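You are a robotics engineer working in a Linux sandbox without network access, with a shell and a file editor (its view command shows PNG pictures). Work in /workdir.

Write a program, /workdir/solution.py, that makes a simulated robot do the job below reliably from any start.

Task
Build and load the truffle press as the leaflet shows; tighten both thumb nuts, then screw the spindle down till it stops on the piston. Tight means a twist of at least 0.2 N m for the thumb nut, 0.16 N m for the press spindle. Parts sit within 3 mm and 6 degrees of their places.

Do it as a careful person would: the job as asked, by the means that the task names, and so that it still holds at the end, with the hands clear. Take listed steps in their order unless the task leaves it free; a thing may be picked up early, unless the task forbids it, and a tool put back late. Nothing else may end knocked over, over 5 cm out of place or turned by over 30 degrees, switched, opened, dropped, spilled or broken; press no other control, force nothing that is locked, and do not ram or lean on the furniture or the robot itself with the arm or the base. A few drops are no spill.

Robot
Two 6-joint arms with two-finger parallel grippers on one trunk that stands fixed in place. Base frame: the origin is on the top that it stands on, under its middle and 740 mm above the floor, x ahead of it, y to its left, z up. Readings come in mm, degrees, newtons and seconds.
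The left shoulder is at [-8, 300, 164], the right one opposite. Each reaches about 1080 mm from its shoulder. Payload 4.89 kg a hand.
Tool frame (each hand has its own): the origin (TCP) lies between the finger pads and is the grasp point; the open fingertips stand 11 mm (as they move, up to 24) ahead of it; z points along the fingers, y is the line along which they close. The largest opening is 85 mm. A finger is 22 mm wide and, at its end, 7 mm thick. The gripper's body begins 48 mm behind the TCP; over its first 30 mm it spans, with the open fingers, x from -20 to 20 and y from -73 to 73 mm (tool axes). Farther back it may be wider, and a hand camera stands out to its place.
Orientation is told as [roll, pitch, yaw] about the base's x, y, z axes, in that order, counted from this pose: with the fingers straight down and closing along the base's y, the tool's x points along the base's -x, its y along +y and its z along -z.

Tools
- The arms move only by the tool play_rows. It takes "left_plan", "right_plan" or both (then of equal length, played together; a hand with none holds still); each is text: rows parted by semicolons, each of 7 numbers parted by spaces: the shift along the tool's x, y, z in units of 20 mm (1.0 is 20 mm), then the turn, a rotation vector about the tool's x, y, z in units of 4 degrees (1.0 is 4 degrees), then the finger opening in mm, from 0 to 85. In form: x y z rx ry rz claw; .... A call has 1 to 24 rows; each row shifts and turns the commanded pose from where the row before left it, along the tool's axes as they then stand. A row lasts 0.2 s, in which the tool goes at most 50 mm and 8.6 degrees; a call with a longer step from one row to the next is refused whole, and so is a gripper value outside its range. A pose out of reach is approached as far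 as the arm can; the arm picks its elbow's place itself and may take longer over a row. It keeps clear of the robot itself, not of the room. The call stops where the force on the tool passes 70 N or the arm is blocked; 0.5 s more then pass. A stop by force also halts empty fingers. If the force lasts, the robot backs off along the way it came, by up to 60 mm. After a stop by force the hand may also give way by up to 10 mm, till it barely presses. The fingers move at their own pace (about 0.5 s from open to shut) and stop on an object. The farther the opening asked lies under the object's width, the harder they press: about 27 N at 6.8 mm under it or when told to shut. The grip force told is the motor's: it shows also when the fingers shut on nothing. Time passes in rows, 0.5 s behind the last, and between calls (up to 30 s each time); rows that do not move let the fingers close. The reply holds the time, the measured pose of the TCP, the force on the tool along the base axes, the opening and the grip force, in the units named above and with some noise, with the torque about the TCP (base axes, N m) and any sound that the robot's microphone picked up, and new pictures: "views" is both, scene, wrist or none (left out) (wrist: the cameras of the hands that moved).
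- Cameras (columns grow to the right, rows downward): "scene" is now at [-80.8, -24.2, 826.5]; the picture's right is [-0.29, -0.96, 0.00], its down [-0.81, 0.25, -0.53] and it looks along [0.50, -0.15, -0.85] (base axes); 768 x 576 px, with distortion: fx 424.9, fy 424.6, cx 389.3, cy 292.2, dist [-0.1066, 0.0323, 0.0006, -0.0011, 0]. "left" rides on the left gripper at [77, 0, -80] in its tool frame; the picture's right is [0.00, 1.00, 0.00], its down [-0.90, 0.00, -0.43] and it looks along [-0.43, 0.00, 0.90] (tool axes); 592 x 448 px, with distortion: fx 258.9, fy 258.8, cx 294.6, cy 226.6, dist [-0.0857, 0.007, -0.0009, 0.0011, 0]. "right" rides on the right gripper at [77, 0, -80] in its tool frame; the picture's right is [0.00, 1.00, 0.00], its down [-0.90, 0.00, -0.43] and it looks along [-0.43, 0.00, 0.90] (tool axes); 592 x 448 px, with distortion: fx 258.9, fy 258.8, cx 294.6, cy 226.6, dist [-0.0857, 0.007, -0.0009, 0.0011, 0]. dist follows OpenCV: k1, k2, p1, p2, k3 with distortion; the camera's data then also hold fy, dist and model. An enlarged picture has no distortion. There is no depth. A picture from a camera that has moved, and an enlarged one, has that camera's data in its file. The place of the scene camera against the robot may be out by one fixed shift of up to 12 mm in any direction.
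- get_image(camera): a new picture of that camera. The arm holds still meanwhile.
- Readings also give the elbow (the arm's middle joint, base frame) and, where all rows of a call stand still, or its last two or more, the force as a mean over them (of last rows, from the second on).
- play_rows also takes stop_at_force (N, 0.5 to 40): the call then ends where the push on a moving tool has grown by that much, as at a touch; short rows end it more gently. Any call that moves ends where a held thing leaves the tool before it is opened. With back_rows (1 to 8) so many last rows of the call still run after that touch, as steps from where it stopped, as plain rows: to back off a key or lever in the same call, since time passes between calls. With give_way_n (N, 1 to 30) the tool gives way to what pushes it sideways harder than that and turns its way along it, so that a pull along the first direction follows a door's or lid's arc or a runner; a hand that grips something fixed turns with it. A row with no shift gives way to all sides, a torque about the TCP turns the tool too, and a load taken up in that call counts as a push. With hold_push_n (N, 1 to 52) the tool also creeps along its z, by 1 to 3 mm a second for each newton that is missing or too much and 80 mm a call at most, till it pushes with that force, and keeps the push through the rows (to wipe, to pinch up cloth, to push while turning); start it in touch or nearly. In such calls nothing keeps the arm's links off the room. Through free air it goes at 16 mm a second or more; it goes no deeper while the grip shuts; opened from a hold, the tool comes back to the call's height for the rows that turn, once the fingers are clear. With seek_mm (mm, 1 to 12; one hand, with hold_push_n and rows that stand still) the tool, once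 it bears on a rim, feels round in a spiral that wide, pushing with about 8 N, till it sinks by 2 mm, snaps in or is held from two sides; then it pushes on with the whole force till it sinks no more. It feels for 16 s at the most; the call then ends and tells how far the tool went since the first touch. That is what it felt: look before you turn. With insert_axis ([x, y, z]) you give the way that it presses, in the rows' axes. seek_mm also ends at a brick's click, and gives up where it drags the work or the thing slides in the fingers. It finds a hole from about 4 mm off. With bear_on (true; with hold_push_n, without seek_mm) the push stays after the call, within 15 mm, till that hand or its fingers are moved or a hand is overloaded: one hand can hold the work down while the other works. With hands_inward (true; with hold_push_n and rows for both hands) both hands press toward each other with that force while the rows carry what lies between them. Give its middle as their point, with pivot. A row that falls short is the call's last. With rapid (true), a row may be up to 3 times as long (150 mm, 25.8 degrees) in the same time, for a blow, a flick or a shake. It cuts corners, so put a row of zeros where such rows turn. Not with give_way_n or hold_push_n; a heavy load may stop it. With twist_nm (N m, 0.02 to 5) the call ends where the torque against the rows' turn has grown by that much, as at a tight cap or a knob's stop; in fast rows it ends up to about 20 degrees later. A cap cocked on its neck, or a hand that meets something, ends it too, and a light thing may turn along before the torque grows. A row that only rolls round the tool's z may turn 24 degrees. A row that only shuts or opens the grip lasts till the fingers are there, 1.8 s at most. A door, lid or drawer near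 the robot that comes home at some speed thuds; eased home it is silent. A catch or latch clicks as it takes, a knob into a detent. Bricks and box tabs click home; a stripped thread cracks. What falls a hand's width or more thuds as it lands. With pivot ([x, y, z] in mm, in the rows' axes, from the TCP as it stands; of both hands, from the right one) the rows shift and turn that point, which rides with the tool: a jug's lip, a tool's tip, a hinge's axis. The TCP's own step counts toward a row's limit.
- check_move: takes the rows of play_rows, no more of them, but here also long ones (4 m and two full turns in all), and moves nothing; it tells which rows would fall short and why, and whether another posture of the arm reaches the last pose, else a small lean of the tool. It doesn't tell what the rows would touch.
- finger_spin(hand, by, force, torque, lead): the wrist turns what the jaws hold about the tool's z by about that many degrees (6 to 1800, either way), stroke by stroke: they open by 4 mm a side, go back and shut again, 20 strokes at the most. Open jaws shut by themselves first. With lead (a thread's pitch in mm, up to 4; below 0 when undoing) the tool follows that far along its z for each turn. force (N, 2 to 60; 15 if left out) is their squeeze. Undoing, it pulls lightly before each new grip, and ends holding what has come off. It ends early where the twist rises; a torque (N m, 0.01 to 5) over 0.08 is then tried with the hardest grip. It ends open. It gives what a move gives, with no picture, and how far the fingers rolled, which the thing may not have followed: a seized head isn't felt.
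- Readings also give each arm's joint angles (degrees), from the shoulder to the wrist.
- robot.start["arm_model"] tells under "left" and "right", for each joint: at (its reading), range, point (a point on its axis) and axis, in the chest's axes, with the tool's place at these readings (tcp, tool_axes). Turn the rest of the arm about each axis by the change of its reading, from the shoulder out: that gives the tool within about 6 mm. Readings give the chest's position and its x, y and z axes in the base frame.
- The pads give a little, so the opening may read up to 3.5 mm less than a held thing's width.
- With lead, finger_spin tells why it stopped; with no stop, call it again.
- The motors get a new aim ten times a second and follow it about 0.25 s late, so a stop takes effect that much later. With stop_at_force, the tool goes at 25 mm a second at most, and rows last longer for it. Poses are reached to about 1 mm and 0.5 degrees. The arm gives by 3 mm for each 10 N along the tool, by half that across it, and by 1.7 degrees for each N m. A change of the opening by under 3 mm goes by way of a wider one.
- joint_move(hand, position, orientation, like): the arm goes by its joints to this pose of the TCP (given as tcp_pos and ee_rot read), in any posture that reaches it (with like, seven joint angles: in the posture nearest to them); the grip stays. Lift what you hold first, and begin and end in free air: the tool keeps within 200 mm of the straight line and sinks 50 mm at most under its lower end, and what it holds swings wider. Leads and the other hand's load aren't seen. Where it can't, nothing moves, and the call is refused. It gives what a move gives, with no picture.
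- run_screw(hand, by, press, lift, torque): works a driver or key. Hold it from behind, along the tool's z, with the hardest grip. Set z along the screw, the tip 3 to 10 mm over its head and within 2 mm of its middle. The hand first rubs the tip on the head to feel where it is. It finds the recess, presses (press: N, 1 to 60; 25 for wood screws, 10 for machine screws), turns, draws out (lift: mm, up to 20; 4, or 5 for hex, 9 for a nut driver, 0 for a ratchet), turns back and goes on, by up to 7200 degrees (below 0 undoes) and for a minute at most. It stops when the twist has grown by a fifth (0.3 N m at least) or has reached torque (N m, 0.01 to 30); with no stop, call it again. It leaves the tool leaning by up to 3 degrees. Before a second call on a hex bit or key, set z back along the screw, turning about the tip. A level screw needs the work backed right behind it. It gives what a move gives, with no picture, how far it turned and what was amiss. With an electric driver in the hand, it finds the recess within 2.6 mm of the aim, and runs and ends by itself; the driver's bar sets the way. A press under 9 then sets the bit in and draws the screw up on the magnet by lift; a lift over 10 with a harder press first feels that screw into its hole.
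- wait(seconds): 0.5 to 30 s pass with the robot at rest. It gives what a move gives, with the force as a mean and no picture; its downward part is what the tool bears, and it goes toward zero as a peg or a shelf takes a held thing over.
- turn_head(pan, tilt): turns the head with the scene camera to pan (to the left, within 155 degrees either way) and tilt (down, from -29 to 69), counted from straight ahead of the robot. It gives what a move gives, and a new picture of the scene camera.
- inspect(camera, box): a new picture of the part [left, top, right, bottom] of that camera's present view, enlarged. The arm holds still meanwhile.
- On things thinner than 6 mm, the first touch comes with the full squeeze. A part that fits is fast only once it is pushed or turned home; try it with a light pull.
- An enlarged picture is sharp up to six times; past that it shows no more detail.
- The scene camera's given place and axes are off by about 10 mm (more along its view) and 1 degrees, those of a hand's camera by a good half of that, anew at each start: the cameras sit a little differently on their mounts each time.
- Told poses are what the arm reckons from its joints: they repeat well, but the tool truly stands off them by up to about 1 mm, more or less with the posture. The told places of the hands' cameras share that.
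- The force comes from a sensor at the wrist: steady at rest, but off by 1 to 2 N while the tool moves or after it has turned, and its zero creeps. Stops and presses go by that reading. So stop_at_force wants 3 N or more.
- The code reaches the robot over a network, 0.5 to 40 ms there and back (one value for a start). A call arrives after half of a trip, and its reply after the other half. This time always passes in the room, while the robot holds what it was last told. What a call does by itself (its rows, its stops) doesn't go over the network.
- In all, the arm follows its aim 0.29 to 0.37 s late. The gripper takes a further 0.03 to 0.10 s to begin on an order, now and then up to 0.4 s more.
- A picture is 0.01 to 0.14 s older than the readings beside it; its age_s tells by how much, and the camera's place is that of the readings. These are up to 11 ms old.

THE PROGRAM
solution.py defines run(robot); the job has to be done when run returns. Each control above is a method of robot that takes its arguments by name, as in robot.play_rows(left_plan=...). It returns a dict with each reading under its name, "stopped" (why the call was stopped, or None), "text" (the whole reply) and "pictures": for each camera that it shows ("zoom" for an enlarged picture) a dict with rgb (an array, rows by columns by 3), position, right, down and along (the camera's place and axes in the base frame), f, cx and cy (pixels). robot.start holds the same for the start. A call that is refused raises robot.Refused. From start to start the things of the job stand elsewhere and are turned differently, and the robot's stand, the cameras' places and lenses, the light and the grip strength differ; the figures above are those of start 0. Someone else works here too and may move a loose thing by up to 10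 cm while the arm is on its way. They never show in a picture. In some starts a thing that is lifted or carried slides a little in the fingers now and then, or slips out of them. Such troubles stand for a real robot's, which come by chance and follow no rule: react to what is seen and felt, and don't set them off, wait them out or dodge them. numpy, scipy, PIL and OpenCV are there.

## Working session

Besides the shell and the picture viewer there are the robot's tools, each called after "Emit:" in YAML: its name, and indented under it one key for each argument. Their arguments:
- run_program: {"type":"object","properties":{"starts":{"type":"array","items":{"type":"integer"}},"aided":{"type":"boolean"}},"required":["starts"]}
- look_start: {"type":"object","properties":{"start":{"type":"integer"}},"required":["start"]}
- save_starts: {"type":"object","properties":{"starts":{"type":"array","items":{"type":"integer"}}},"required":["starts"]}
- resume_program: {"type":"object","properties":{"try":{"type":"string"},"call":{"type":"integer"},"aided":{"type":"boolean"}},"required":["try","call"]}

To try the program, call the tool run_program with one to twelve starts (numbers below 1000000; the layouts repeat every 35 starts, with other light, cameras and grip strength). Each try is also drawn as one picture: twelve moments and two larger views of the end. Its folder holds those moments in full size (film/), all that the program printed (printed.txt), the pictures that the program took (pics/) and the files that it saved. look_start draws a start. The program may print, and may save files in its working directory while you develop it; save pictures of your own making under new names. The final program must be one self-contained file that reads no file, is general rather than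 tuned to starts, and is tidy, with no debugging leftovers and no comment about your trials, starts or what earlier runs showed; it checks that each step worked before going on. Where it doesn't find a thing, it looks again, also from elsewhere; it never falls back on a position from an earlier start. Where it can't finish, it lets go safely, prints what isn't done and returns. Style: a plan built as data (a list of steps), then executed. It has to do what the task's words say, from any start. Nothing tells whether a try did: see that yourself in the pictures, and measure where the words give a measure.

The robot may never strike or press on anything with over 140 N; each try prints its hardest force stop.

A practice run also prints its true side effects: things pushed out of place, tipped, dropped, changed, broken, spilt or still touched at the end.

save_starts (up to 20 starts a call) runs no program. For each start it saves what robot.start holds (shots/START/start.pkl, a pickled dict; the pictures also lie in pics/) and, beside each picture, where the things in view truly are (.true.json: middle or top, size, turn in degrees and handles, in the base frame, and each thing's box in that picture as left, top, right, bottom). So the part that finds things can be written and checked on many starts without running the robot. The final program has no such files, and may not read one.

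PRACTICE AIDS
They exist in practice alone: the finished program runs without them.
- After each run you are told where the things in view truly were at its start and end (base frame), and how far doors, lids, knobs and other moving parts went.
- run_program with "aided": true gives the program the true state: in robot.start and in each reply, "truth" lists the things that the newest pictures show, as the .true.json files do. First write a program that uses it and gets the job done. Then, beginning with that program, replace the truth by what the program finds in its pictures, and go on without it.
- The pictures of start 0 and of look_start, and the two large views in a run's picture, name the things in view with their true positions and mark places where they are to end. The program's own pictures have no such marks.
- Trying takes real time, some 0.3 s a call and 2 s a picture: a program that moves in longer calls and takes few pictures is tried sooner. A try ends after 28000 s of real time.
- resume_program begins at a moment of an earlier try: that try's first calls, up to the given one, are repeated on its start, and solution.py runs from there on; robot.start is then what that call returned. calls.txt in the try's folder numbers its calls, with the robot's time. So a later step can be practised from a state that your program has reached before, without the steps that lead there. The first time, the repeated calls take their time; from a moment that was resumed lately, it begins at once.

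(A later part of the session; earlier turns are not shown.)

```bash
cd /workdir; cat dev/24_bench.py dev/25_reach.py dev/26_plan.py
```

```text
# ---------------------------------------------------------------- what is known of the table

# For each kind: how many there are, the least merit of a true find, and the tilts it can rest at, the usual one first.
KINDS = {
    "cup": (1, 0.22, (0, 90, 180)), "holder": (1, 0.25, (0, 180)), "die": (1, 0.16, (0, 180)),
    "barrel": (1, 0.21, (0, 90)), "roll": (1, 0.11, (0, 90)), "piston": (1, 0.26, (0, 90, 128, 180)),
    "crossbar": (1, 0.15, (0, 90)), "nut": (2, 0.15, (0, 90, 180)), "spindle": (1, 0.065, (77, 180)),
    "stand": (1, 0.2, (0,))}
ON_TABLE = (10, 10, 0, 0, 0, 10)


def freedom(thing):
    """How far, in its own axes, a thing that lies loose may be from a rough pose."""
    if 20 < lean(thing.pose) < 160:
        return 5, 1.5, 5, 3, 6, 0
    return (5, 5, 2, 6, 6, 0) if thing.kind == "roll" else (5, 5, 0, 0, 0, 5 * (thing.kind in LONG))


def best_views(views, thing, count):
    return sorted(views, key=lambda view: -unit(thing.middle - origin(view.pose)) @ (view.pose[:3, 2] - UP))[:count]


def overlap(thing, others):
    return any(other.distance(thinned(thing.skin, 200)).min() < -3 for other in others
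               if length(other.middle - thing.middle) < other.shape.radius + thing.shape.radius)


class Bench:
    """The job's things as last seen, and a skyline of everything else."""

    def __init__(self):
        self.things, self.heights = [], np.zeros(CELLS, np.float32)

    def find(self, kind, seated):
        return [thing for thing in self.things if thing.kind == kind and thing.seated == seated]

    def but(self, thing):
        return [other for other in self.things if other is not thing]

    @property
    def press(self):
        return [thing for thing in self.things if thing.seated]

    @property
    def frame(self):
        return self.find("frame", True)[0]

    def set_frame(self, pose):
        """Puts the frame at that pose, and all that is in it."""
        if not self.things:
            self.things = [Thing(SHAPES["frame"], pose, "frame")]
            self.things[0].seated = True
        if abs(wrap(heading(pose) - heading(self.frame.pose))) > 90:
            pose = pose @ turn(z=180)
        change = pose @ inverse(self.frame.pose)
        for thing in self.press:
            thing.pose = change @ thing.pose

    def take_in(self, views):
        """Finds the frame and every loose thing anew."""
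        camera = views[0].camera
        self.set_frame(Survey(views).likely("frame", 0, 1)[0][1].pose)
        self.things = self.press
        if not camera.calibrated:
            self.calibrate(views, 14)
        survey = Survey(views)
        self.set_frame(fit(best_views(views, self.frame, 5), self.frame, ON_TABLE, self.but(self.frame),
                           reaches=(4, 2, 1)).pose)
        self.gather(survey, views, lambda tilts: tilts[:1])
        self.gather(survey, views, lambda tilts: tilts[1:])
        self.calibrate(views, 0)
        self.heights = survey.skyline(self.things)

    def missing(self, kind):
        return KINDS[kind][0] - sum(thing.kind == kind for thing in self.things)

    def gather(self, survey, views, some):
        """Adds the things that are still missing, at some of their tilts, the surest finds first."""
        finds = []
        for kind, (_, least, tilts) in KINDS.items():
            for tilt in some(tilts) if self.missing(kind) else ():
                for score, thing in survey.likely(kind, tilt, self.missing(kind) + 3):
                    if score > least and not overlap(thing, self.things + ROBOT_FEET):
                        found = fit(best_views(views, thing, 4), thing, freedom(thing), self.press, reaches=(3, 1.6, 1))
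                        finds.append((score * found.support, thing.at(found.pose)))
        for merit, thing in sorted(finds, key=lambda entry: -entry[0]):
            if merit > KINDS[thing.kind][1] and self.missing(thing.kind) and not overlap(thing, self.things):
                self.things.append(thing)

    def calibrate(self, views, span):
        """Finds how the camera truly sits from the things that stand flat, each sought `span` mm round its place."""
        sightings = []
        for thing in self.things:
            if thing.kind == "frame" or not thing.seated and lean(thing.pose) < 0.1 and thing.kind != "roll":
                fits = [fit([view], thing, ON_TABLE, self.but(thing), reaches=(2, 1.2, 0.8),
                            start=search(view, thing, (span, span, 0, 0, 0, span / 3), 2.0).pose)
                        for view in best_views(views, thing, 8)]
                marks = [found.marks[0] for found in fits if found.support > 0.35]
                if len(marks) > 1:
                    sightings.append((thing, marks))
        if not sightings:
            raise Trouble("the frame is not to be seen")
        poses = calibrate(views[0].camera, [(thing.pose, marks) for thing, marks in sightings])
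        for (thing, _), pose in zip(sightings, poses):
            if thing.seated:
                self.set_frame(pose)
            else:
                thing.pose = pose

    def skyline(self, points):
        cells = np.round((points[:, :2] - CORNER) / CELL).astype(int)
        return self.heights[tuple(np.clip(cells, 0, np.subtract(CELLS, 1)).T)]


# ---------------------------------------------------------------- the right arm's build

SHOULDER_HEIGHT, UPPER_ARM, FOREARM, SIDESTEP, WRIST, HAND = 164.0, 425.0, 392.0, 134.0, 100.0, 242.0


def wrist_turn(swing, pitch, bend, roll):
    return turn(z=swing) @ turn(y=pitch) @ turn(x=90 - bend) @ turn(z=-roll) @ FINGERS_DOWN


def posture(pose):
    """A tool pose as swing of the arm, reach of the wrist, height of the TCP and three wrist angles.

    Straight lines in these numbers lead round the arm's foot and keep the wrist within its ranges.
    """
    x, y, _ = origin(pose) - HAND * pose[:3, 2] - FOOT
    reach = np.sqrt(max(x * x + y * y - SIDESTEP ** 2, 0.0))
    swing = np.degrees(np.arctan2(y, x) - np.arctan2(SIDESTEP, reach))
    out, side, up = (turn(z=-swing) @ pose)[:3, 2]
    pitch, bend = np.degrees(np.arctan2(-out, -up)), np.degrees(np.arccos(np.clip(side, -1, 1)))
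    roll = heading(inverse(wrist_turn(swing, pitch, bend, 0)) @ pose)
    return np.array([swing, reach, pose[2, 3], pitch, bend, roll])


def tool_pose(numbers):
    swing, reach, height, pitch, bend, roll = numbers
    pose = wrist_turn(swing, pitch, bend, roll)
    pose[:3, 3] = FOOT + apply(turn(z=swing), [reach, SIDESTEP, 0]) + HAND * pose[:3, 2]
    pose[2, 3] = height
    return pose


def limbs(pose):
    """The joint angles for a tool pose, and the arm's pieces as ends and radii of capsules."""
    swing, reach, height, pitch, bend, roll = posture(pose)
    level = height - HAND * pose[2, 2]
    link = np.array([np.cos(np.radians(pitch)), 0, -np.sin(np.radians(pitch))])
    shoulder, wrist = np.array([0, 0, SHOULDER_HEIGHT]), np.array([reach, 0, level]) - WRIST * link
    span = length(wrist - shoulder)
    fold = np.arccos(np.clip((span ** 2 - UPPER_ARM ** 2 - FOREARM ** 2) / (2 * UPPER_ARM * FOREARM), -1, 1))
    rise = (np.arctan2(wrist[0], wrist[2] - SHOULDER_HEIGHT)
            - np.arctan2(FOREARM * np.sin(fold), UPPER_ARM + FOREARM * np.cos(fold)))
    elbow = shoulder + UPPER_ARM * np.array([np.sin(rise), 0, np.cos(rise)])
    side, fingers = np.array([0.0, 1.0, 0.0]), (turn(z=-swing) @ pose)[:3, 2]
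    centre = wrist + WRIST * link + SIDESTEP * side
    ends = np.array([
        [[0, 0, 0], shoulder],
        [shoulder, shoulder + 150 * side],
        [shoulder + 138 * side, elbow + 138 * side],
        [elbow + 7 * side, wrist + 7 * side],
        [wrist, wrist + SIDESTEP * side],
        [wrist + SIDESTEP * side - 15 * link, centre],
        [centre - 15 * fingers, centre + 105 * fingers]])
    rise, fold = np.degrees([rise, fold])
    joints = np.array([swing, rise, fold, rise + fold - pitch, bend, roll])
    return joints, FOOT + apply(turn(z=swing), ends)


def sweep(a, b):
    """Poses a row apart that lead from a to b round the arm's foot."""
    first, last = posture(a), posture(b)
    rough = [tool_pose(numbers) for numbers in np.linspace(first, last, 9)]
    changes = np.array([difference(p, q) for p, q in zip(rough, rough[1:])])
    count = int(np.ceil(8 * max(length(changes[:, :3]).max() / 45, length(changes[:, 3:]).max() / 8, 0.01)))
    return [tool_pose(numbers) for numbers in np.linspace(first, last, count + 1)[1:-1]] + [b]


# ---------------------------------------------------------------- choosing grasps and ways

LIMB_RADII = np.array([75.0, 64.0, 58.0, 48.0, 46.0, 46.0, 46.0])
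HEAD_POLE = np.array([[0.0, 0.0, 0.0], [-60.0, 0.0, 820.0]])

# How each part is held to be put in: its width there, and the height of the fingertips over its foot.
GRIPS = {"cup": (56, 11), "holder": (62, 4), "die": (33, 10.5), "barrel": (50, 58), "roll": (38, 47),
         "piston": (22, 14), "crossbar": (30, 2.5), "nut": (27.6, 4), "spindle": (47.4, 78)}

Hold = namedtuple("Hold", "width held cost")
Grasp = namedtuple("Grasp", "cost hold tool opening")


def off_line(points, ends):
    """The least distance of the points from the line between two ends."""
    way = ends[1] - ends[0]
    return length(points - ends[0] - np.clip((points - ends[0]) @ way / (way @ way), 0, 1)[:, None] * way).min()


def strain(tool):
    """0 for a pose that the arm takes with ease, more near its limits, infinite past them."""
    (swing, rise, fold, wrist, bend, roll), ends = limbs(tool)
    skin, outer = apply(tool, gripper(60).skin[::5]), np.linspace(ends[2:, 0], ends[2:, 1], 12).reshape(-1, 3)
    angles = [158 - fold, (fold - 12) / 3, 160 - abs(swing), rise + 80, wrist + 55, 68 - abs(bend - 90), 171 - abs(roll)]
    gaps = [off_line(skin, ends[0]) - 90, off_line(skin, ends[1]) - 84, off_line(skin, ends[2]) - 80,
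            off_line(skin, ends[3]) - 48, off_line(skin, HEAD_POLE) - 60, off_line(outer, HEAD_POLE) - 110]
    margins = np.r_[angles, np.divide(gaps, 4)]
    return np.maximum(6 - margins, 0).sum() / 2 if margins.min() > 0 else np.inf


def clearance(points, radii, things):
    """The least gap, counted up to 30 mm, between balls round the points and the things."""
    least, radii = 30.0, np.broadcast_to(radii, len(points))
    for thing in things:
        near = length(points - thing.middle) < thing.shape.radius + radii + least
        if near.any():
            least = min(least, (thing.distance(points[near]) - radii[near]).min())
    return least


def room(tool, points, things):
    """The least gap of the arm, and of these points that ride on the tool, to the things and to the table."""
    ends = limbs(tool)[1]
    middles, radii = np.linspace(ends[1:, 0], ends[1:, 1], 16).reshape(-1, 3), np.tile(LIMB_RADII[1:], 16)
    behind = apply(tool, points[points[:, 2] < -25])
    return min(clearance(apply(tool, points), 0.0, things), clearance(middles, radii, things),
               (middles[:, 2] - radii).min() - 10, behind[:, 2].min() - 3)


def risk(bench, points):
    """How much of these points lies where something unknown may stand."""
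    under = (bench.skyline(points) > points[:, 2] + 1) & (length(points[:, :2] - FOOT[:2]) > 140)
    return np.clip(points[under, 2] / 60, 0.5, 3).sum() / 15


def pose_cost(bench, tool, opening, thing):
    """How awkward it is to have the hand there, at this thing."""
    cost = strain(tool)
    if cost < np.inf:
        skin = gripper(round(opening)).skin
        gap = room(tool, skin, bench.but(thing))
        cost += np.inf if gap < 0.5 else (8 / gap) ** 2 + 6 * np.log1p(risk(bench, apply(tool, skin)) / 3)
    return cost


def fits_round(thing, tool, width):
    """Whether the fingers can shut to this width with nothing else of the hand touching the thing."""
    return clearance(hand(tool, width + 2).skin, 0.0, [thing]) > 0


def upright_holds(kind):
    width, tip = GRIPS[kind]
    return [(0.0, Hold(width, inverse(shift(z=tip + tip_ahead(width)) @ FINGERS_DOWN), 0.0))]


@lru_cache(maxsize=None)
def leaning_holds(kind, tilt):
    """Ways to grip across a round stretch of a thing that rests at this tilt: (place of that axis, hold)."""
    shape, holds = SHAPES[kind], []
    tubes = shape.solids[shape.solids[:, 4] > 0]
    stretches = tubes[tubes[:, 4] == 6] if kind == "frame" else tubes[tubes[:, 4] > 10]
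    for x, _, _, _, radius, _, low, high in stretches:
        core = Thing(Shape(tubes[tubes[:, 0] == x] - [x, 0, 0, 0, 0, 0, 0, 0]), resting(shape, tilt, 0))
        for slant, side in itertools.product(range(-70, 71, 10), (90, -90) if tilt % 180 else (90,)):
            hold = best_hold(core, 2 * radius, low, high, turn(x=slant) @ turn(z=side) @ FINGERS_DOWN)
            if hold:
                holds.append((x, hold._replace(cost=hold.cost + abs(slant) / 12 + abs(x) / 8)))
    return holds


def best_hold(thing, width, low, high, attitude):
    """Places the pads, at this attitude of the tool, over as much of the stretch from low to high as they can."""
    tip = tip_ahead(width)
    axis = apply(thing.pose, np.arange(low + 0.5, high)[:, None] * UP)
    places = axis.mean(0) + np.mgrid[-50:51:2, 0:1, -70:41:2].reshape(3, -1).T @ attitude[:3, :3].T
    lowest = min(hand(attitude, opening).skin[:, 2].min() for opening in (width, min(width + 22, 85)))
    places = places[places[:, 2] + lowest > 2]
    local = (axis - places[:, None]) @ attitude[:3, :3]
    touch = ((np.abs(local[..., 0]) < 9.5) & (np.abs(local[..., 2] - tip + 18.5) < 17)).sum(1)
    costs = 15 / np.clip(touch, 1e-3, 24) + length(local - [0, 0, tip - 12]).min(1) / 10 + length(local.mean(1)) / 100
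    for i in np.argsort(costs)[:150]:
        tool = shift(*places[i]) @ attitude
        if touch[i] >= 3 and fits_round(thing, tool, width):
            return Hold(width, inverse(tool) @ thing.pose, costs[i])
    return None


def standing(thing):
    return lean(thing.pose) < 20


def grasps(bench, thing, holds):
    """These holds from every side that the thing allows, the best first."""
    found, on_its_side = [], 20 < lean(thing.pose) < 160
    for (x, hold), spin in itertools.product(holds, [0] if on_its_side else range(0, 360, 10)):
        tool = thing.pose @ shift(x) @ turn(z=spin) @ inverse(hold.held)
        if thing.kind in LONG:
            hold = hold._replace(held=inverse(tool) @ thing.pose)
            if not fits_round(thing, tool, hold.width):
                continue
        for play, extra in ((22, 0), (11, 3)):
            opening = min(hold.width + play, 85)
            cost = pose_cost(bench, tool, opening, thing)
            if cost < np.inf:
                found.append(Grasp(hold.cost + cost + extra, hold, tool, opening))
            if cost < 5 or strain(tool) == np.inf:
                break
    return sorted(found, key=lambda grasp: grasp.cost)


def release_opening(hold):
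    return min(hold.width + 10, 85)


def ranked_goals(bench, thing, hold, goals):
    """Of the goals (cost, pose of the thing), those that can be reached with this hold, the best first."""
    costs = [(cost + pose_cost(bench, pose @ inverse(hold.held), release_opening(hold), thing), pose)
             for cost, pose in goals]
    return sorted((entry for entry in costs if entry[0] < np.inf), key=lambda entry: entry[0])


def carries(bench, thing, holds, goals_for):
    """Grasps from which the thing can be brought to one of the goals, the best first."""
    ranked, pairs = {}, []
    for grasp in grasps(bench, thing, holds):
        if len(pairs) > 30:
            break
        key = grasp.hold.held.tobytes()
        if key not in ranked:
            ranked[key] = ranked_goals(bench, thing, grasp.hold, goals_for(grasp.hold))
        pairs += [(grasp.cost + cost, grasp) for cost, _ in ranked[key][:1]]
    return [grasp for _, grasp in sorted(pairs, key=lambda pair: pair[0])]


def free_spot(bench, thing):
    """A place on the open table, well within reach and not far from the thing."""
    points = np.stack([*np.indices(CELLS) * CELL + CORNER[:, None, None], np.full(CELLS, 8.0)], -1)[::5, ::5]
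    gaps = CELL * cv2.distanceTransform(np.uint8(bench.heights < 15), cv2.DIST_L2, 5)[::5, ::5]
    for other in bench.but(thing):
        gaps = np.minimum(gaps, other.distance(points) - other.shape.height / 6)
    merit = np.minimum(gaps - length(thing.shape.skin[:, :2]).max(), 55) - length(points - thing.middle) / 25
    merit -= np.maximum(np.abs(length(points - FOOT) - 440) - 120, 0) + np.maximum(230 - length(points), 0)
    return points[np.unravel_index(merit.argmax(), merit.shape)] * [1, 1, 0]


def table_goals(thing, hold, spot):
    """Poses for the thing at that spot: upright, or nearer to upright than it lies now."""
    goals = []
    for tilt in (0, 20, 35, 50, 65, 90):
        for side in () if tilt > max(lean(thing.pose) - 60, 0) else (1, -1) if tilt else (1,):
            pose = turn(*side * tilt * hold.held[1, :3]) @ shift(*-thing.shape.middle)
            pose = shift(z=-apply(pose, thing.shape.skin)[:, 2].min()) @ pose
            goals += [(tilt / 3, shift(*spot) @ turn(z=yaw) @ pose) for yaw in range(0, 360, 20)]
    return goals


def raised(pose, height):
    return shift(z=max(height - pose[2, 3], 0)) @ pose


def ways(bench, start, goal, points, things):
    """Clear ways (up, across, down) from start to goal for these points on the tool, the lowest first."""
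    def clear(tool):
        placed = apply(tool, points)
        return (strain(tool) < np.inf and placed[:, 2].min() > 12 and risk(bench, placed - 10 * UP) < 0.3
                and clearance(placed, 0.0, things) > 12 and room(tool, points[:9], things) > 5)
    for height in np.arange(max(start[2, 3], goal[2, 3]), 520, 20):
        first, last = raised(start, height), raised(goal, height)
        if clear(last):
            swing, _, _, _, _, roll = (posture(first) + posture(last)) / 2
            detour = tool_pose([swing, 400, height, 0, 90, roll])
            for across in (sweep(first, last), sweep(first, detour) + sweep(detour, last)):
                if all(map(clear, across)):
                    yield first, across
```

```bash
cd /workdir; cat dev/30_arm.py dev/90_run.py dev/dbg.py dev/hooks.py dev/mont.py; cat dev/p.sh
```

```text
# ---------------------------------------------------------------- moving

class Arm:
    """One arm: keeps count of its commanded pose and of its latest readings."""

    def __init__(self, robot, side):
        self.robot, self.side = robot, side
        self.read(robot.start)
        self.aim, self.claw = self.pose, min(self.opening, 85)
        self.lens = robot.start["pictures"][side]
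        self.camera = Camera(self.lens, self.pose)

    def read(self, reply):
        attitude = np.eye(4)
        attitude[:3, :3] = Rotation.from_euler("xyz", reply[self.side + "_ee_rot"], degrees=True).as_matrix()
        self.pose = shift(*reply[self.side + "_tcp_pos"]) @ attitude @ FINGERS_DOWN
        self.opening = max(reply[self.side + "_opening"], 0.0)
        return reply

    def rows(self, poses):
        changes = [difference(a, b) / [20, 20, 20, 4, 4, 4] for a, b in zip([self.aim] + poses, poses)]
        return {self.side + "_plan": "; ".join(" ".join(f"{value:.5f}" for value in (*change, self.claw))
                                               for change in changes)}

    def reaches(self, poses):
        poses = list(thinned(np.array(poses), 24))
        return "fall short" not in self.robot.check_move(**self.rows(poses))["text"]

    def play(self, poses, **options):
        """Runs through the poses, a row each; tells why it was stopped, if it was."""
        for first in range(0, len(poses), 24):
            part = poses[first:first + 24]
            reply = self.read(self.robot.play_rows(**self.rows(part), **options))
            stopped = reply["stopped"] or ("out of reach" if "out of reach" in reply["text"] else None)
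            self.aim = self.pose if stopped or {"hold_push_n", "twist_nm"} & set(options) else part[-1]
            if stopped and "left the tool" in stopped:
                raise Trouble("what the hand held has slipped out")
            if stopped:
                return stopped
        return None

    def follow(self, poses, rest=3):
        """Goes through free air and comes to rest."""
        stopped = self.play(poses + poses[-1:] * rest)
        if stopped:
            raise Trouble(f"the {self.side} arm was stopped: {stopped}")
        self.aim = self.aim @ step(0.3 * difference(self.aim, self.pose) * (rest >= 3))

    def move(self, goal, most=45.0, rest=3):
        self.follow(between(self.aim, goal, most), rest)

    def feel(self, goal, most, force):
        """Goes slowly to the goal, or till it touches."""
        return self.play(between(self.aim, goal, most) + [goal], stop_at_force=force)

    def settle(self, goal):
        """Takes up what the joints' friction leaves of a move; it comes from above each time."""
        for _ in range(3):
            if length(origin(self.pose)[:2] - origin(goal)[:2]) < 0.45 and length(difference(self.pose, goal)[3:]) < 0.4:
                break
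            self.aim = self.pose
            self.play([shift(z=4) @ goal, shift(z=2) @ goal, goal, goal])

    def grip(self, opening):
        self.claw = opening
        self.play([self.aim] * 2)

    def view(self, picture, load=()):
        return View(picture, self.camera, self.pose, [hand(self.pose, min(self.opening, 85)), *load])

    def look(self):
        return self.view(self.robot.get_image(camera=self.side)["pictures"][self.side])

    def zoom(self, points, margin):
        """An enlarged picture of the part of the view that holds these points, with a margin in mm."""
        whole = self.view(self.lens)
        pixels = np.clip(whole.project(points), 0, whole.size)
        low, high = pixels.min(0), pixels.max(0)
        half = whole.size * np.clip(((high - low + 2 * margin / whole.scale(points.mean(0))) / whole.size).max(), 1 / 6, 1) / 2
        middle = np.clip((low + high) / 2, half, whole.size - half)
        box = [int(round(value)) for value in (*(middle - half), *(middle + half))]
        return self.view(self.robot.inspect(camera=self.side, box=box)["pictures"]["zoom"])


# ---------------------------------------------------------------- the plan

# Where a part goes: the part that guides it, its place along the line of the posts, and the heights of its
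# foot where it enters, where the fingers' work of lowering ends, and where it sits in the end.
Seat = namedtuple("Seat", "guide x entry release z")
Thread = namedtuple("Thread", "pitch torque")

PLAN = [
    ("frame within reach", Worker.place_frame),
    ("catch cup in the ring", Worker.put_in, "cup", Seat("frame", 0, 20, 16, 16)),
    ("die holder over the posts", Worker.put_in, "holder", Seat("frame", 0, 190, 56, 56)),
    ("die in its holder", Worker.put_in, "die", Seat("holder", 0, 74, 64.5, 60)),
    ("barrel on the die", Worker.put_in, "barrel", Seat("holder", 0, 76, 64, 64)),
    ("paste roll in the barrel", Worker.put_in, "roll", Seat("barrel", 0, 144, 99, 76)),
    ("piston on the roll", Worker.put_in, "piston", Seat("barrel", 0, 144, 134, 134)),
    ("crossbar on the posts", Worker.put_in, "crossbar", Seat("frame", 0, 190, 166, 166)),
    ("first thumb nut tight", Worker.screw_in, "nut", Seat("crossbar", POSTS[0], 190, 185.4, 180), Thread(0.8, 0.3)),
    ("second thumb nut tight", Worker.screw_in, "nut", Seat("crossbar", POSTS[1], 190, 185.4, 180), Thread(0.8, 0.3)),
]


def run(robot):
    worker = Worker(robot)
    worker.get_ready()
    worker.survey()
    for name, action, *details in PLAN:
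        worker.attempt(action, details)
        say("done:", name)
# ---- development only
import pickle, time, os, traceback, base64, zlib
np.set_printoptions(precision=2, suppress=True, linewidth=170)
LOG = []
def note(*words):
    LOG.append(' '.join(str(w) for w in words))
    with open('log.txt', 'a') as f: f.write(LOG[-1] + '\n')
class Logged:
    def __init__(s, robot, n=0):
        s._r = robot; s.start = robot.start; s.Refused = robot.Refused; s.n = n; s.truth = []; s.time = 0
    def __getattr__(s, name):
        def call(**kw):
            r = getattr(s._r, name)(**kw); s.n += 1; s.truth = r.get('truth') or s.truth
            if 'right_tcp_pos' in r:
                s.time = r['time']; s.last = r
                h = 'left' if 'left_plan' in kw else 'right'
                extra = [l for l in r['text'].split('\n') if not l.startswith(('left_', 'right_', 'time', 'chest', 'head', 'right joints', 'left joints'))]
                extra = ' | '.join(extra).replace('the force on the tool changed by as much as was asked', 'TOUCH')
                opts = {k: (np.round(v, 2).tolist() if isinstance(v, list) else v) for k, v in kw.items() if not k.endswith('_plan') and k != 'hand'}
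                n = kw.get(h + '_plan', '').count(';') + 1
                note(f"  [{s.n}] {r['time']} {name[:6]}{n} {opts or ''} {r[h+'_tcp_pos']} {r[h+'_ee_rot']} F{r[h+'_contact_force']} M{r[h+'_moment']} o{r[h+'_opening']} g{r[h+'_grip_force']}".replace(', ', ' '), extra)
            elif name == 'check_move' and 'short' in r['text']: note(f'  [{s.n}] check', r['text'][:150])
            return r
        return call
def draw(view, things, name=None):
    im = view.rgb.copy()
    for t in things:
        P, _ = outline(view, t)
        for u in view.project(apply(t.pose, P)):
            cv2.circle(im, tuple(int(round(c * 16)) for c in u), 12, (255, 0, 255), -1, cv2.LINE_AA, 4)
    if name: cv2.imwrite(name, im[..., ::-1])
    return im
def six(T):
    return np.r_[T[:3, 3], Rotation.from_matrix(T[:3, :3]).as_euler('xyz', degrees=True)]
TRUE = {'frame': 'press frame', 'cup': 'catch cup', 'holder': 'die holder', 'die': 'brass die', 'barrel': 'press barrel', 'roll': 'chilled paste roll', 'piston': 'press piston',
        'crossbar': 'press crossbar', 'nut': 'thumb nut', 'spindle': 'press spindle', 'stand': 'spindle holder'}
def true_pose(t, kind):
    T = shift(*t['centre']) @ turn(z=t['yaw'])
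    if kind == 'spindle': T = T @ turn(x=t['tilt'])
    return T @ shift(*-SHAPES[kind].middle)
# ---- development hooks: log every call and every fit, save the state after each step
ROBOT = [None]
def truth_of(thing):
    T = [t for t in ROBOT[0].truth if t['name'] == TRUE[thing.kind]]
    if not T: return ''
    t = min(T, key=lambda t: length(thing.middle - t['centre']))
    return f"err {thing.middle - t['centre']} true tilt {t['tilt']} yaw {t['yaw']}"
def keep_view(v):
    return dict(png=cv2.imencode('.png', v.rgb)[1], pic={'f': v.focal[0], 'fy': v.focal[1], 'cx': v.centre[0], 'cy': v.centre[1], 'dist': v.distortion}, tool=v.in_the_way[0].pose, opening=WORKER[0].arm.opening,
                mount=v.camera.mount, error=v.camera.error.copy())
Worker.close_views = lambda self, views: pickle.dump(([keep_view(v) for v in views], self.bench.frame.pose), open('close.pkl', 'wb'))
_locate = locate
def locate(view, thing, spans, spread, others=(), about=None):
    f = _locate(view, thing, spans, spread, others, about); t = thing.at(f.pose)
    note(f"   FIT[{ROBOT[0].n}] {thing.kind}{' inhand' if about is not None else ''} s{f.support:.2f} d{difference(thing.pose, f.pose) if about is None else difference(about, f.pose @ inverse(thing.pose) @ about)} at {six(f.pose)}", truth_of(t))
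    draw(view, [t], f'v{ROBOT[0].n:03d}_{thing.kind}.jpg')
    with open('fits.pkl', 'ab') as out:
        pickle.dump(dict(n=ROBOT[0].n, view=keep_view(view), kind=thing.kind, pose=thing.pose, spans=spans, spread=spread, others=[(o.kind, o.pose) for o in others], about=about, found=f.pose, support=f.support,
                         truth=[q for q in ROBOT[0].truth if q['name'] == TRUE[thing.kind]]), out)
    return f
_take_in = Bench.take_in
def take_in(self, views, *a):
    t0 = time.process_time()
    pickle.dump([({'rgb': v.rgb, 'f': v.focal[0], 'fy': v.focal[1], 'cx': v.centre[0], 'cy': v.centre[1], 'dist': v.distortion}, v.in_the_way[0].pose) for v in views] + [pack(WORKER[0])], open(f'survey{ROBOT[0].n:03d}.pkl', 'wb'))
    _take_in(self, views, *a)
    note(f'   SURVEY[{ROBOT[0].n}] {len(views)} views {time.process_time() - t0:.0f}s cam', views[0].camera.error, '; '.join(f"{t.kind} {np.round(t.middle).astype(int)}" + (f' t{lean(t.pose):.0f}' if lean(t.pose) > 2 else '') for t in self.things if not t.seated or t.kind == 'frame'))
Bench.take_in = take_in
def pack(w):
    return dict(things=[(t.kind, t.pose, t.seated) for t in w.bench.things], heights=zlib.compress(w.bench.heights.tobytes()), error=w.arm.camera.error, mount=w.arm.camera.mount,
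                calibrated=w.arm.camera.calibrated, aim=w.arm.aim, claw=w.arm.claw, n=ROBOT[0].n)
def unpack(w, st):
    w.bench.things = []
    for k, T, seated in st['things']: t = Thing(SHAPES[k], T, k); t.seated = seated; w.bench.things.append(t)
    w.bench.heights = np.frombuffer(zlib.decompress(st['heights']), np.float32).reshape(CELLS).copy()
    w.arm.camera.error, w.arm.camera.calibrated, w.arm.aim, w.arm.claw = st['error'], st['calibrated'], st['aim'], st['claw']
WORKER = [None]
_init = Worker.__init__
def init(self, robot):
    _init(self, robot); WORKER[0] = self
Worker.__init__ = init
def say(*words):
    note(f'== [{ROBOT[0].n}] t={ROBOT[0].time}', *words)
    if words[0] != 'done:': print(f'[{ROBOT[0].n}]', *words)
    pickle.dump(pack(WORKER[0]), open(f'state{ROBOT[0].n:03d}.pkl', 'wb'))
_run = run
def run(robot):
    ROBOT[0] = robot = Logged(robot)
    try: (work if 'work' in globals() else _run)(robot)
    except Exception:
        note(traceback.format_exc()); print(traceback.format_exc()[-150:])
    print('cpu %.0f' % time.process_time(), 'steps', sum('done:' in l for l in LOG))
def resumed(robot):
    st = pickle.loads(base64.b64decode(STATE))
    robot.start = {**robot.start, 'pictures': robot.get_image(camera='right')['pictures']}; robot.n = st['n'] + 1
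    w = Worker(robot); unpack(w, st)
    return w
import sys, os
from PIL import Image, ImageDraw
def mont(paths, out, cols=3, scale=1.0):
    ims=[Image.open(p).convert('RGB') for p in paths]
    w=int(max(i.width for i in ims)*scale); h=int(max(i.height for i in ims)*scale)
    rows=(len(ims)+cols-1)//cols
    W=Image.new('RGB',(w*cols,h*rows))
    for k,(i,p) in enumerate(zip(ims,paths)):
        i=i.resize((int(i.width*scale),int(i.height*scale)),Image.LANCZOS)
        ImageDraw.Draw(i).text((3,3),os.path.basename(p),fill=(255,255,0))
        W.paste(i,((k%cols)*w,(k//cols)*h))
    W.save(out)
if __name__=='__main__':
    mont(sys.argv[4:], sys.argv[1], int(sys.argv[2]), float(sys.argv[3]))
#!/bin/bash
# compact print of a run's output
d=$(ls -d /workdir/runs/${1}* | tail -1)
grep -v STATE $d/printed.txt | sed 's/  */ /g; s/the force on the tool changed by as much as was asked.*/TOUCH/' | cut -c1-${2:-330}
```

View /workdir/start0/pics/000_scene.png

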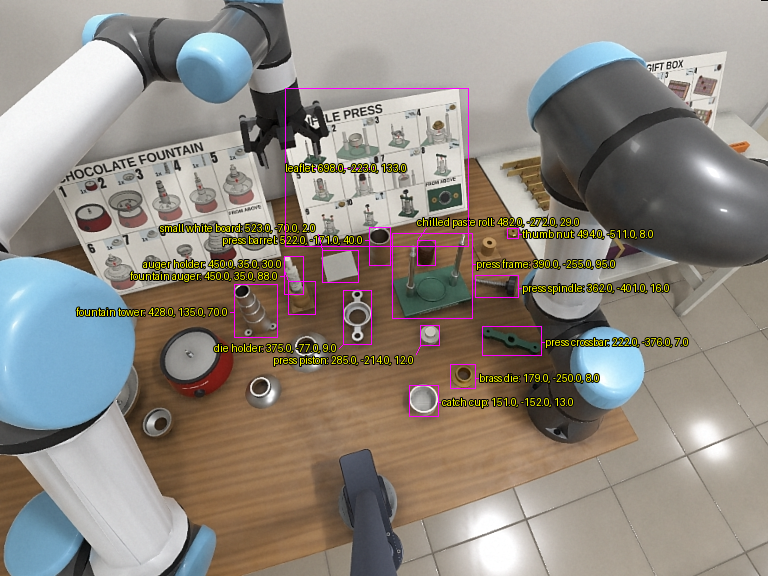

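```bash
cd /workdir; ls runs/019_start0 | head -80 | tr '\n' ' '; cut -c1-230 runs/019_start4/log.txt | sed -n '60,150p'
```

```text
calls.txt close.pkl film film.png fits.pkl log.txt pics printed.txt solution.py state053.pkl state075.pkl state097.pkl state130.pkl state149.pkl state171.pkl state192.pkl state223.pkl state246.pkl state281.pkl survey034.pkl v058_cup.jpg v065_cup.jpg v066_frame.jpg v075_cup.jpg v080_holder.jpg v087_holder.jpg v088_frame.jpg v097_holder.jpg v102_die.jpg v115_die.jpg v123_die.jpg v124_holder.jpg v130_die.jpg v135_barrel.jpg v142_barrel.jpg v143_holder.jpg v149_barrel.jpg v154_roll.jpg v162_roll.jpg v163_barrel.jpg v171_roll.jpg v175_piston.jpg v182_piston.jpg v183_barrel.jpg v192_piston.jpg v196_crossbar.jpg v209_crossbar.jpg v216_crossbar.jpg v217_frame.jpg v223_crossbar.jpg v228_nut.jpg v235_nut.jpg v236_crossbar.jpg v246_nut.jpg v250_nut.jpg v263_nut.jpg v271_nut.jpg v272_crossbar.jpg v281_nut.jpg   [98] 159.9 play_r7  [389.0 -253.9 123.3] [0.1 0.0 129.9] F[-0.3 0.3 -0.7] M[-0.05 -0.05 -0.03] o72.0 g0.0 
   FIT[99] holder s0.92 d[ 0.16 -0.34  0.1   0.18  0.11  0.1 ] at [ 389.76 -254.9    56.1     0.18    0.11   90.1 ] err [-0.21 -0.89  0.1 ] true tilt 0 yaw 90.0
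== [99] t=159.9 done: die holder over the posts
  [102] 165.9 play_r24  [223.6 -66.8 133.4] [0.1 0.1 -0.2] F[-4.4 0.9 0.0] M[-0.11 -0.55 -0.1] o54.8 g0.0 
  [103] 167.3 play_r4  [223.6 -66.2 108.4] [0.2 0.0 -0.2] F[-4.6 0.9 0.0] M[-0.12 -0.57 -0.09] o54.8 g0.0 
   FIT[104] die s0.88 d[0.31 0.95 0.   0.   0.   0.  ] at [224.47 -64.92   0.     0.     0.    -0.2 ] err [0.47 0.08 0.  ] true tilt 0 yaw 106.0
  [105] 168.4 play_r2  [224.0 -65.9 64.8] [0.1 0.0 -0.2] F[-4.3 1.1 -0.4] M[-0.16 -0.52 -0.1] o54.8 g0.1 
  [106] 170.8 play_r9 {'stop_at_force': 6} [224.4 -65.2 32.8] [0.2 0.0 -0.2] F[-0.3 0.6 0.2] M[-0.08 -0.04 0.0] o54.8 g0.0 
  [107] 172.6 play_r2  [224.4 -65.2 32.9] [0.2 0.0 -0.2] F[0.1 0.1 0.1] M[-0.02 0.02 0.01] o32.9 g38.0 
  [110] 178.1 play_r24  [388.6 -255.5 240.1] [-0.2 -0.2 120.2] F[4.1 -0.9 -0.8] M[0.13 0.52 0.07] o32.9 g38.1 
  [111] 179.5 play_r4  [388.6 -255.4 240.1] [-0.2 -0.2 120.1] F[3.9 -0.9 -0.9] M[0.14 0.47 0.08] o32.9 g37.8 
   FIT[112] die inhand s0.84 d[ 0.18  0.52 -0.12  0.11 -0.23 -0.  ] at [ 388.28 -255.51  207.16   -0.31   -0.43  120.1 ] err [-0.73 -0.59  0.16] true tilt 1 yaw -134.0
   FIT[113] holder s0.95 d[ 0.62 -0.18  0.    0.    0.    0.12] at [ 389.6  -254.44   56.      0.      0.     90.12] err [-0.4  -0.44  0.  ] true tilt 0 yaw 90.0
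  [114] 181.5 play_r5  [389.6 -253.9 117.2] [-0.2 0.2 120.1] F[3.6 -0.7 -0.6] M[0.11 0.44 0.08] o32.9 g37.6 
  [115] 182.7 play_r3  [389.3 -254.2 111.1] [-0.1 0.2 120.1] F[3.4 -0.9 -0.2] M[0.14 0.41 0.09] o32.9 g37.8 
  [116] 184.1 play_r4  [391.1 -253.8 110.6] [0.3 0.4 120.1] F[3.6 -1.0 -1.3] M[0.14 0.44 0.07] o32.9 g37.0 
  [117] 185.4 play_r4  [389.3 -254.0 111.3] [-0.1 0.2 120.1] F[3.9 -0.6 -1.6] M[0.09 0.48 0.09] o32.9 g37.7 
  [118] 186.8 play_r4  [390.3 -254.5 110.4] [0.4 0.4 120.1] F[3.9 -0.6 -0.4] M[0.08 0.49 0.08] o32.9 g37.5 
  [119] 189.2 play_r9 {'stop_at_force': 8} [390.2 -254.6 96.9] [0.3 0.4 120.1] F[-0.3 0.1 -1.1] M[-0.01 -0.04 0.01] o32.9 g37.7 
  [120] 190.4 play_r2  [390.2 -254.6 96.9] [0.3 0.4 120.1] F[-0.2 0.1 -0.1] M[-0.02 -0.04 0.01] o42.8 g0.0 
  [121] 192.3 play_r7  [390.2 -254.0 141.5] [0.3 0.4 120.1] F[-0.7 0.1 -0.7] M[-0.01 -0.11 -0.01] o42.8 g0.0 
   FIT[122] die s0.92 d[-0.32 -0.23  0.07  0.05  0.02  0.  ] at [ 389.83 -254.76   60.07    0.05    0.02   90.12] err [-0.16 -0.76  0.07] true tilt 0 yaw -135.0
== [122] t=192.3 done: die in its holder
  [125] 197.7 play_r21  [494.9 -347.0 152.7] [0.3 0.0 10.0] F[-3.5 1.0 0.0] M[-0.14 -0.43 -0.08] o72.0 g0.0 
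   FIT[126] barrel s0.99 d[0.04 0.41 0.   0.   0.   0.  ] at [ 494.56 -346.22    0.      0.      0.     -0.11] err [-0.44 -0.22  0.  ] true tilt 0 yaw -49.0
  [127] 198.8 play_r2  [494.7 -346.1 110.1] [0.3 0.0 10.0] F[-2.8 0.5 0.0] M[-0.06 -0.32 -0.07] o72.0 g0.1 
  [128] 201.2 play_r9 {'stop_at_force': 6} [494.7 -346.4 77.9] [0.3 0.0 10.0] F[-0.6 0.3 -0.3] M[-0.04 -0.08 0.0] o72.0 g0.1 
  [129] 202.9 play_r2  [494.6 -346.6 78.3] [0.0 0.1 10.0] F[-0.4 1.0 -0.4] M[-0.03 -0.04 -0.02] o49.2 g37.4 
  [132] 208.3 play_r23  [390.6 -254.6 285.4] [0.3 0.2 89.8] F[2.1 -0.6 -2.5] M[0.1 0.24 0.04] o49.2 g37.1 
   FIT[133] barrel inhand s0.93 d[ 0.3   0.41 -0.06 -0.04 -0.27  0.  ] at [ 389.73 -254.81  207.11    0.34   -0.07   89.8 ] err [-0.04 -0.86  0.11] true tilt 0 yaw 31.0
   FIT[134] holder s0.98 d[-0.18 -0.32  0.    0.    0.   -0.01] at [ 389.92 -254.61   56.      0.      0.     90.1 ] err [-0.08 -0.61  0.  ] true tilt 0 yaw 90.0
  [135] 210.3 play_r5  [390.9 -254.0 164.2] [-0.2 0.1 89.8] F[2.0 -0.6 -2.1] M[0.08 0.22 0.06] o49.2 g37.4 
  [136] 211.5 play_r3  [390.6 -253.7 158.5] [-0.1 0.1 89.8] F[2.4 -0.5 -2.1] M[0.07 0.29 0.05] o49.2 g37.9 
  [137] 212.8 play_r4  [390.2 -254.6 157.9] [0.2 0.5 89.8] F[2.6 -0.7 -2.9] M[0.1 0.31 0.06] o49.2 g36.9 
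  [138] 215.8 play_r13 {'stop_at_force': 8} [389.9 -254.6 142.4] [0.2 0.5 89.9] F[-0.5 0.5 -0.4] M[-0.05 -0.06 0.01] o49.2 g37.3 stopped in row 12 (right hand): TOUCH; the commanded pose now lies on the row's line, as far along as
  [139] 217.0 play_r2  [389.9 -254.6 142.4] [0.2 0.5 89.9] F[-0.4 0.0 0.5] M[0.0 -0.07 0.0] o60.0 g0.0 
  [140] 219.0 play_r7  [389.9 -254.6 187.2] [0.2 0.5 89.9] F[0.1 0.2 0.3] M[-0.03 0.01 -0.01] o60.0 g0.0 
   FIT[141] barrel s0.97 d[-0.58  0.72  0.05  0.11  0.02  0.  ] at [ 389.2  -255.19   64.05    0.11    0.02   90.1 ] err [-0.73 -0.18  0.05] true tilt 0 yaw 31.0
== [141] t=219.0 done: barrel on the die
  [144] 225.1 play_r24  [609.4 -11.6 259.8] [0.3 -1.4 -40.0] F[-4.5 2.3 0.7] M[-0.32 -0.55 -0.11] o60.0 g0.1 
  [145] 227.1 play_r7  [609.9 -11.7 146.5] [0.4 -1.4 -40.0] F[-5.2 1.1 0.0] M[-0.15 -0.65 -0.11] o60.0 g0.1 
   FIT[146] roll s0.74 d[-0.97  1.6   3.56 -0.59 -0.84  0.  ] at [609.62 -10.6    5.08  -1.25  -1.95   0.02] err [-1.2   1.03  5.06] true tilt 0 yaw -107.0
  [147] 228.2 play_r2  [607.9 -9.7 106.6] [0.3 -2.3 -40.0] F[-4.5 1.1 0.8] M[-0.15 -0.54 -0.1] o60.0 g0.1 
  [148] 230.8 play_r10 {'stop_at_force': 6} [608.0 -9.5 74.6] [0.4 -2.3 -40.0] F[0.1 0.0 0.0] M[0.0 0.01 -0.01] o60.0 g0.0 
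  [149] 232.0 play_r2  [608.1 -9.4 74.9] [0.4 -2.3 -40.0] F[-0.8 -0.2 2.0] M[0.0 -0.06 -0.01] o38.4 g37.7 
  [152] 237.5 play_r24  [393.1 -248.0 275.2] [0.0 -0.2 82.8] F[4.2 -0.9 -1.2] M[0.11 0.52 0.11] o38.4 g37.8 
  [153] 239.3 play_r6  [390.3 -255.0 275.9] [0.0 -0.2 89.8] F[4.3 -0.6 -1.0] M[0.08 0.53 0.09] o38.4 g37.9 
   FIT[154] roll inhand s0.78 d[ 5.12  0.61  1.82  0.54 -4.1  -0.  ] at [ 390.34 -254.93  205.1    -0.54   -4.3    89.82] err [-0.94 -3.94  4.03] true tilt 2 yaw 22.0
   FIT[155] barrel s0.91 d[-0.25  0.56  0.    0.    0.    0.  ] at [ 389.36 -254.86   64.      0.      0.     90.1 ] err [-0.64  0.14  0.  ] true tilt 0 yaw 31.0
  [156] 240.8 play_r3  [390.2 -249.9 223.5] [0.6 4.3 89.8] F[4.6 -1.2 -0.7] M[0.15 0.57 0.07] o38.4 g38.0 
  [157] 242.0 play_r3  [390.5 -249.9 217.9] [0.5 4.2 89.8] F[4.4 -0.9 -0.3] M[0.12 0.52 0.06] o38.4 g37.4 
  [158] 243.4 play_r4  [390.1 -249.8 218.4] [0.5 4.2 89.8] F[4.4 -1.2 -0.9] M[0.16 0.53 0.06] o38.4 g37.3 
  [159] 248.8 play_r24 {'stop_at_force': 8} [389.3 -250.7 178.1] [0.5 4.2 89.8] F[0.2 -0.1 -0.1] M[-0.04 -0.02 0.0] o38.4 g37.4 
  [160] 250.3 play_r5 {'stop_at_force': 8} [389.7 -250.7 171.3] [0.5 4.2 89.8] F[0.1 -0.4 0.0] M[0.08 -0.01 0.0] o38.4 g37.0 
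  [161] 251.5 play_r2  [389.7 -250.7 171.3] [0.5 4.2 89.8] F[0.2 -0.3 -0.4] M[0.03 0.03 0.0] o48.0 g0.0 
  [162] 253.5 play_r7  [389.3 -250.9 216.3] [0.5 4.2 89.8] F[0.0 -0.7 -1.3] M[0.08 -0.01 -0.02] o48.0 g0.0 
   FIT[163] roll s0.77 d[ 1.04  0.81 -1.62  1.28  1.27  2.25] at [ 388.55 -253.82   74.38    1.31    1.25   92.37] err [-1.83 -0.   -1.64] true tilt 0 yaw 24.0
== [163] t=253.5 done: paste roll in the barrel
  [166] 258.2 play_r18  [493.9 -233.0 113.3] [-0.4 0.0 160.1] F[1.3 -0.5 -0.5] M[0.08 0.16 0.02] o43.9 g0.1 
   FIT[167] piston s0.88 d[ 0.07 -0.54  0.    0.    0.    0.  ] at [ 494.98 -233.03    0.      0.      0.     -0.04] err [-0.02 -1.03  0.  ] true tilt 0 yaw -102.0
  [168] 259.3 play_r2  [494.7 -233.0 70.6] [0.1 -0.2 160.1] F[0.9 -1.1 -0.2] M[0.17 0.09 0.03] o43.9 g0.1 
  [169] 261.7 play_r9 {'stop_at_force': 6} [495.0 -232.9 38.1] [0.1 -0.1 160.1] F[-0.5 0.6 0.5] M[-0.1 -0.05 0.01] o43.9 g0.0 
  [170] 262.9 play_r2  [495.1 -232.9 38.2] [0.0 -0.1 160.1] F[-0.6 0.3 0.3] M[-0.07 -0.07 0.01] o21.6 g37.8 
  [173] 267.8 play_r21  [389.3 -255.1 244.7] [0.0 0.0 90.4] F[-1.0 0.5 -1.0] M[-0.06 -0.1 -0.03] o21.6 g38.2 
   FIT[174] piston inhand s0.79 d[0.04 0.48 1.22 0.05 0.13 0.  ] at [ 388.85 -255.23  206.04   -0.05    0.13   90.4 ] err [-0.16 -0.2   0.04] true tilt 0 yaw -171.0
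   FIT[175] barrel s0.95 d[ 0.25 -0.23  0.    0.    0.    0.  ] at [ 389.59 -254.61   64.      0.      0.     90.1 ] err [-0.41  0.39  0.  ] true tilt 0 yaw 32.0
  [176] 269.2 play_r3  [389.6 -254.5 193.0] [0.0 0.0 90.4] F[-1.5 0.9 -0.3] M[-0.13 -0.19 -0.01] o21.6 g37.7 
  [177] 270.6 play_r4  [389.8 -254.5 187.5] [0.0 0.0 90.4] F[-1.4 0.5 0.0] M[-0.07 -0.18 -0.03] o21.6 g38.3 
  [178] 273.5 play_r11 {'stop_at_force': 8} [390.3 -254.2 172.4] [-0.1 0.0 90.4] F[0.6 -0.1 -0.4] M[0.02 0.05 0.01] o21.6 g37.8 stopped in row 11 (right hand): TOUCH; the commanded pose now lies on the row's line, as far along as 
  [179] 274.7 play_r2  [390.2 -254.2 172.4] [-0.1 0.0 90.4] F[-0.1 -0.1 -1.1] M[0.01 0.0 0.01] o31.9 g0.1 
  [180] 276.7 play_r7  [389.8 -254.5 216.9] [0.0 0.0 90.4] F[-0.1 0.8 -0.9] M[-0.11 -0.01 -0.02] o31.9 g0.0 
   FIT[181] piston s0.87 d[ 0.46  0.11 -0.07  0.11 -1.24 -0.  ] at [ 389.48 -254.15  133.93    0.11   -1.24   90.1 ] err [-0.49 -0.41 -0.08] true tilt 0 yaw -171.0
== [181] t=276.7 done: piston on the roll
  [184] 285.5 play_r24  [408.5 -493.1 99.5] [0.1 0.0 -33.6] F[-3.7 0.5 -0.4] M[-0.07 -0.44 -0.1] o52.0 g0.0 
  [185] 286.4 play_r2  [408.5 -493.1 99.5] [0.1 0.0 -33.6] F[-4.0 0.4 -0.6] M[-0.05 -0.48 -0.1] o52.0 g0.1 
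   FIT[186] crossbar s0.86 d[-0.38 -0.46  0.    0.    0.    0.02] at [ 408.71 -492.68    0.      0.      0.    176.21] err [-0.29  0.32 -0.  ] true tilt 0 yaw -4.0
  [187] 287.6 play_r2  [408.5 -493.2 57.6] [0.1 0.0 -33.6] F[-4.0 1.5 -0.7] M[-0.21 -0.47 -0.1] o52.0 g0.0 
  [188] 290.1 play_r10 {'stop_at_force': 6} [408.8 -493.3 24.7] [0.1 0.0 -33.6] F[-0.2 -0.5 0.7] M[0.07 -0.03 0.0] o52.0 g0.0 
  [189] 291.3 play_r2  [408.9 -493.0 24.8] [0.1 0.0 -33.6] F[0.1 -0.1 0.0] M[0.07 0.03 -0.02] o30.0 g37.5 
  [192] 297.0 play_r24  [299.2 -181.7 229.7] [-0.2 -0.3 102.0] F[5.1 -1.3 -2.3] M[0.19 0.62 0.11] o30.0 g38.4 
  [193] 300.8 play_r16  [200.3 -119.7 49.6] [0.1 -0.1 149.7] F[5.6 -1.2 -1.5] M[0.16 0.67 0.13] o30.0 g37.5 
  [194] 303.9 play_r15 {'stop_at_force': 4} [200.4 -119.8 24.7] [0.0 0.0 150.2] F[0.2 -0.2 -1.8] M[0.08 -0.09 0.01] o30.0 g37.6 stopped in row 13 (right hand): TOUCH; the commanded pose now lies on the row's line, as far along as 
  [195] 305.1 play_r2  [200.4 -119.8 24.6] [0.0 0.0 150.2] F[0.0 -0.4 -0.5] M[0.06 0.01 0.0] o40.4 g0.0 
  [196] 307.1 play_r7  [200.1 -120.0 69.2] [0.0 0.0 150.2] F[-0.3 -0.4 -0.7] M[0.05 -0.04 -0.02] o40.4 g0.0 
  [199] 312.7 play_r24  [200.4 -119.8 100.1] [-0.1 -0.1 -0.2] F[-3.8 0.9 -0.5] M[-0.12 -0.45 -0.12] o52.4 g0.1 
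  [200] 313.6 play_r2  [200.4 -119.8 100.1] [-0.1 -0.1 -0.2] F[-3.9 0.6 -0.4] M[-0.07 -0.48 -0.11] o52.4 g0.2 
   FIT[201] crossbar s0.88 d[ 0.92  0.57  0.    0.    0.   -1.96] at [ 200.92 -119.43    0.      0.      0.     -1.96] err [-0.08  0.57  0.  ] true tilt 0 yaw 178.0
  [202] 314.8 play_r2  [200.9 -119.1 57.0] [-0.1 0.0 -2.2] F[-4.1 0.0 -0.5] M[0.0 -0.51 -0.12] o52.4 g0.1 
  [203] 317.1 play_r9 {'stop_at_force': 6} [201.3 -118.7 25.7] [0.0 -0.1 -2.3] F[-0.8 0.3 0.4] M[-0.04 -0.12 0.01] o52.4 g0.2 
  [204] 318.3 play_r2  [201.3 -118.8 25.7] [0.0 -0.1 -2.3] F[-0.4 0.1 0.4] M[-0.05 0.03 0.02] o30.0 g38.3 
  [207] 323.8 play_r24  [389.2 -254.6 232.3] [-0.1 0.1 89.9] F[2.8 -0.5 -1.8] M[0.08 0.33 0.08] o30.0 g38.2 
```

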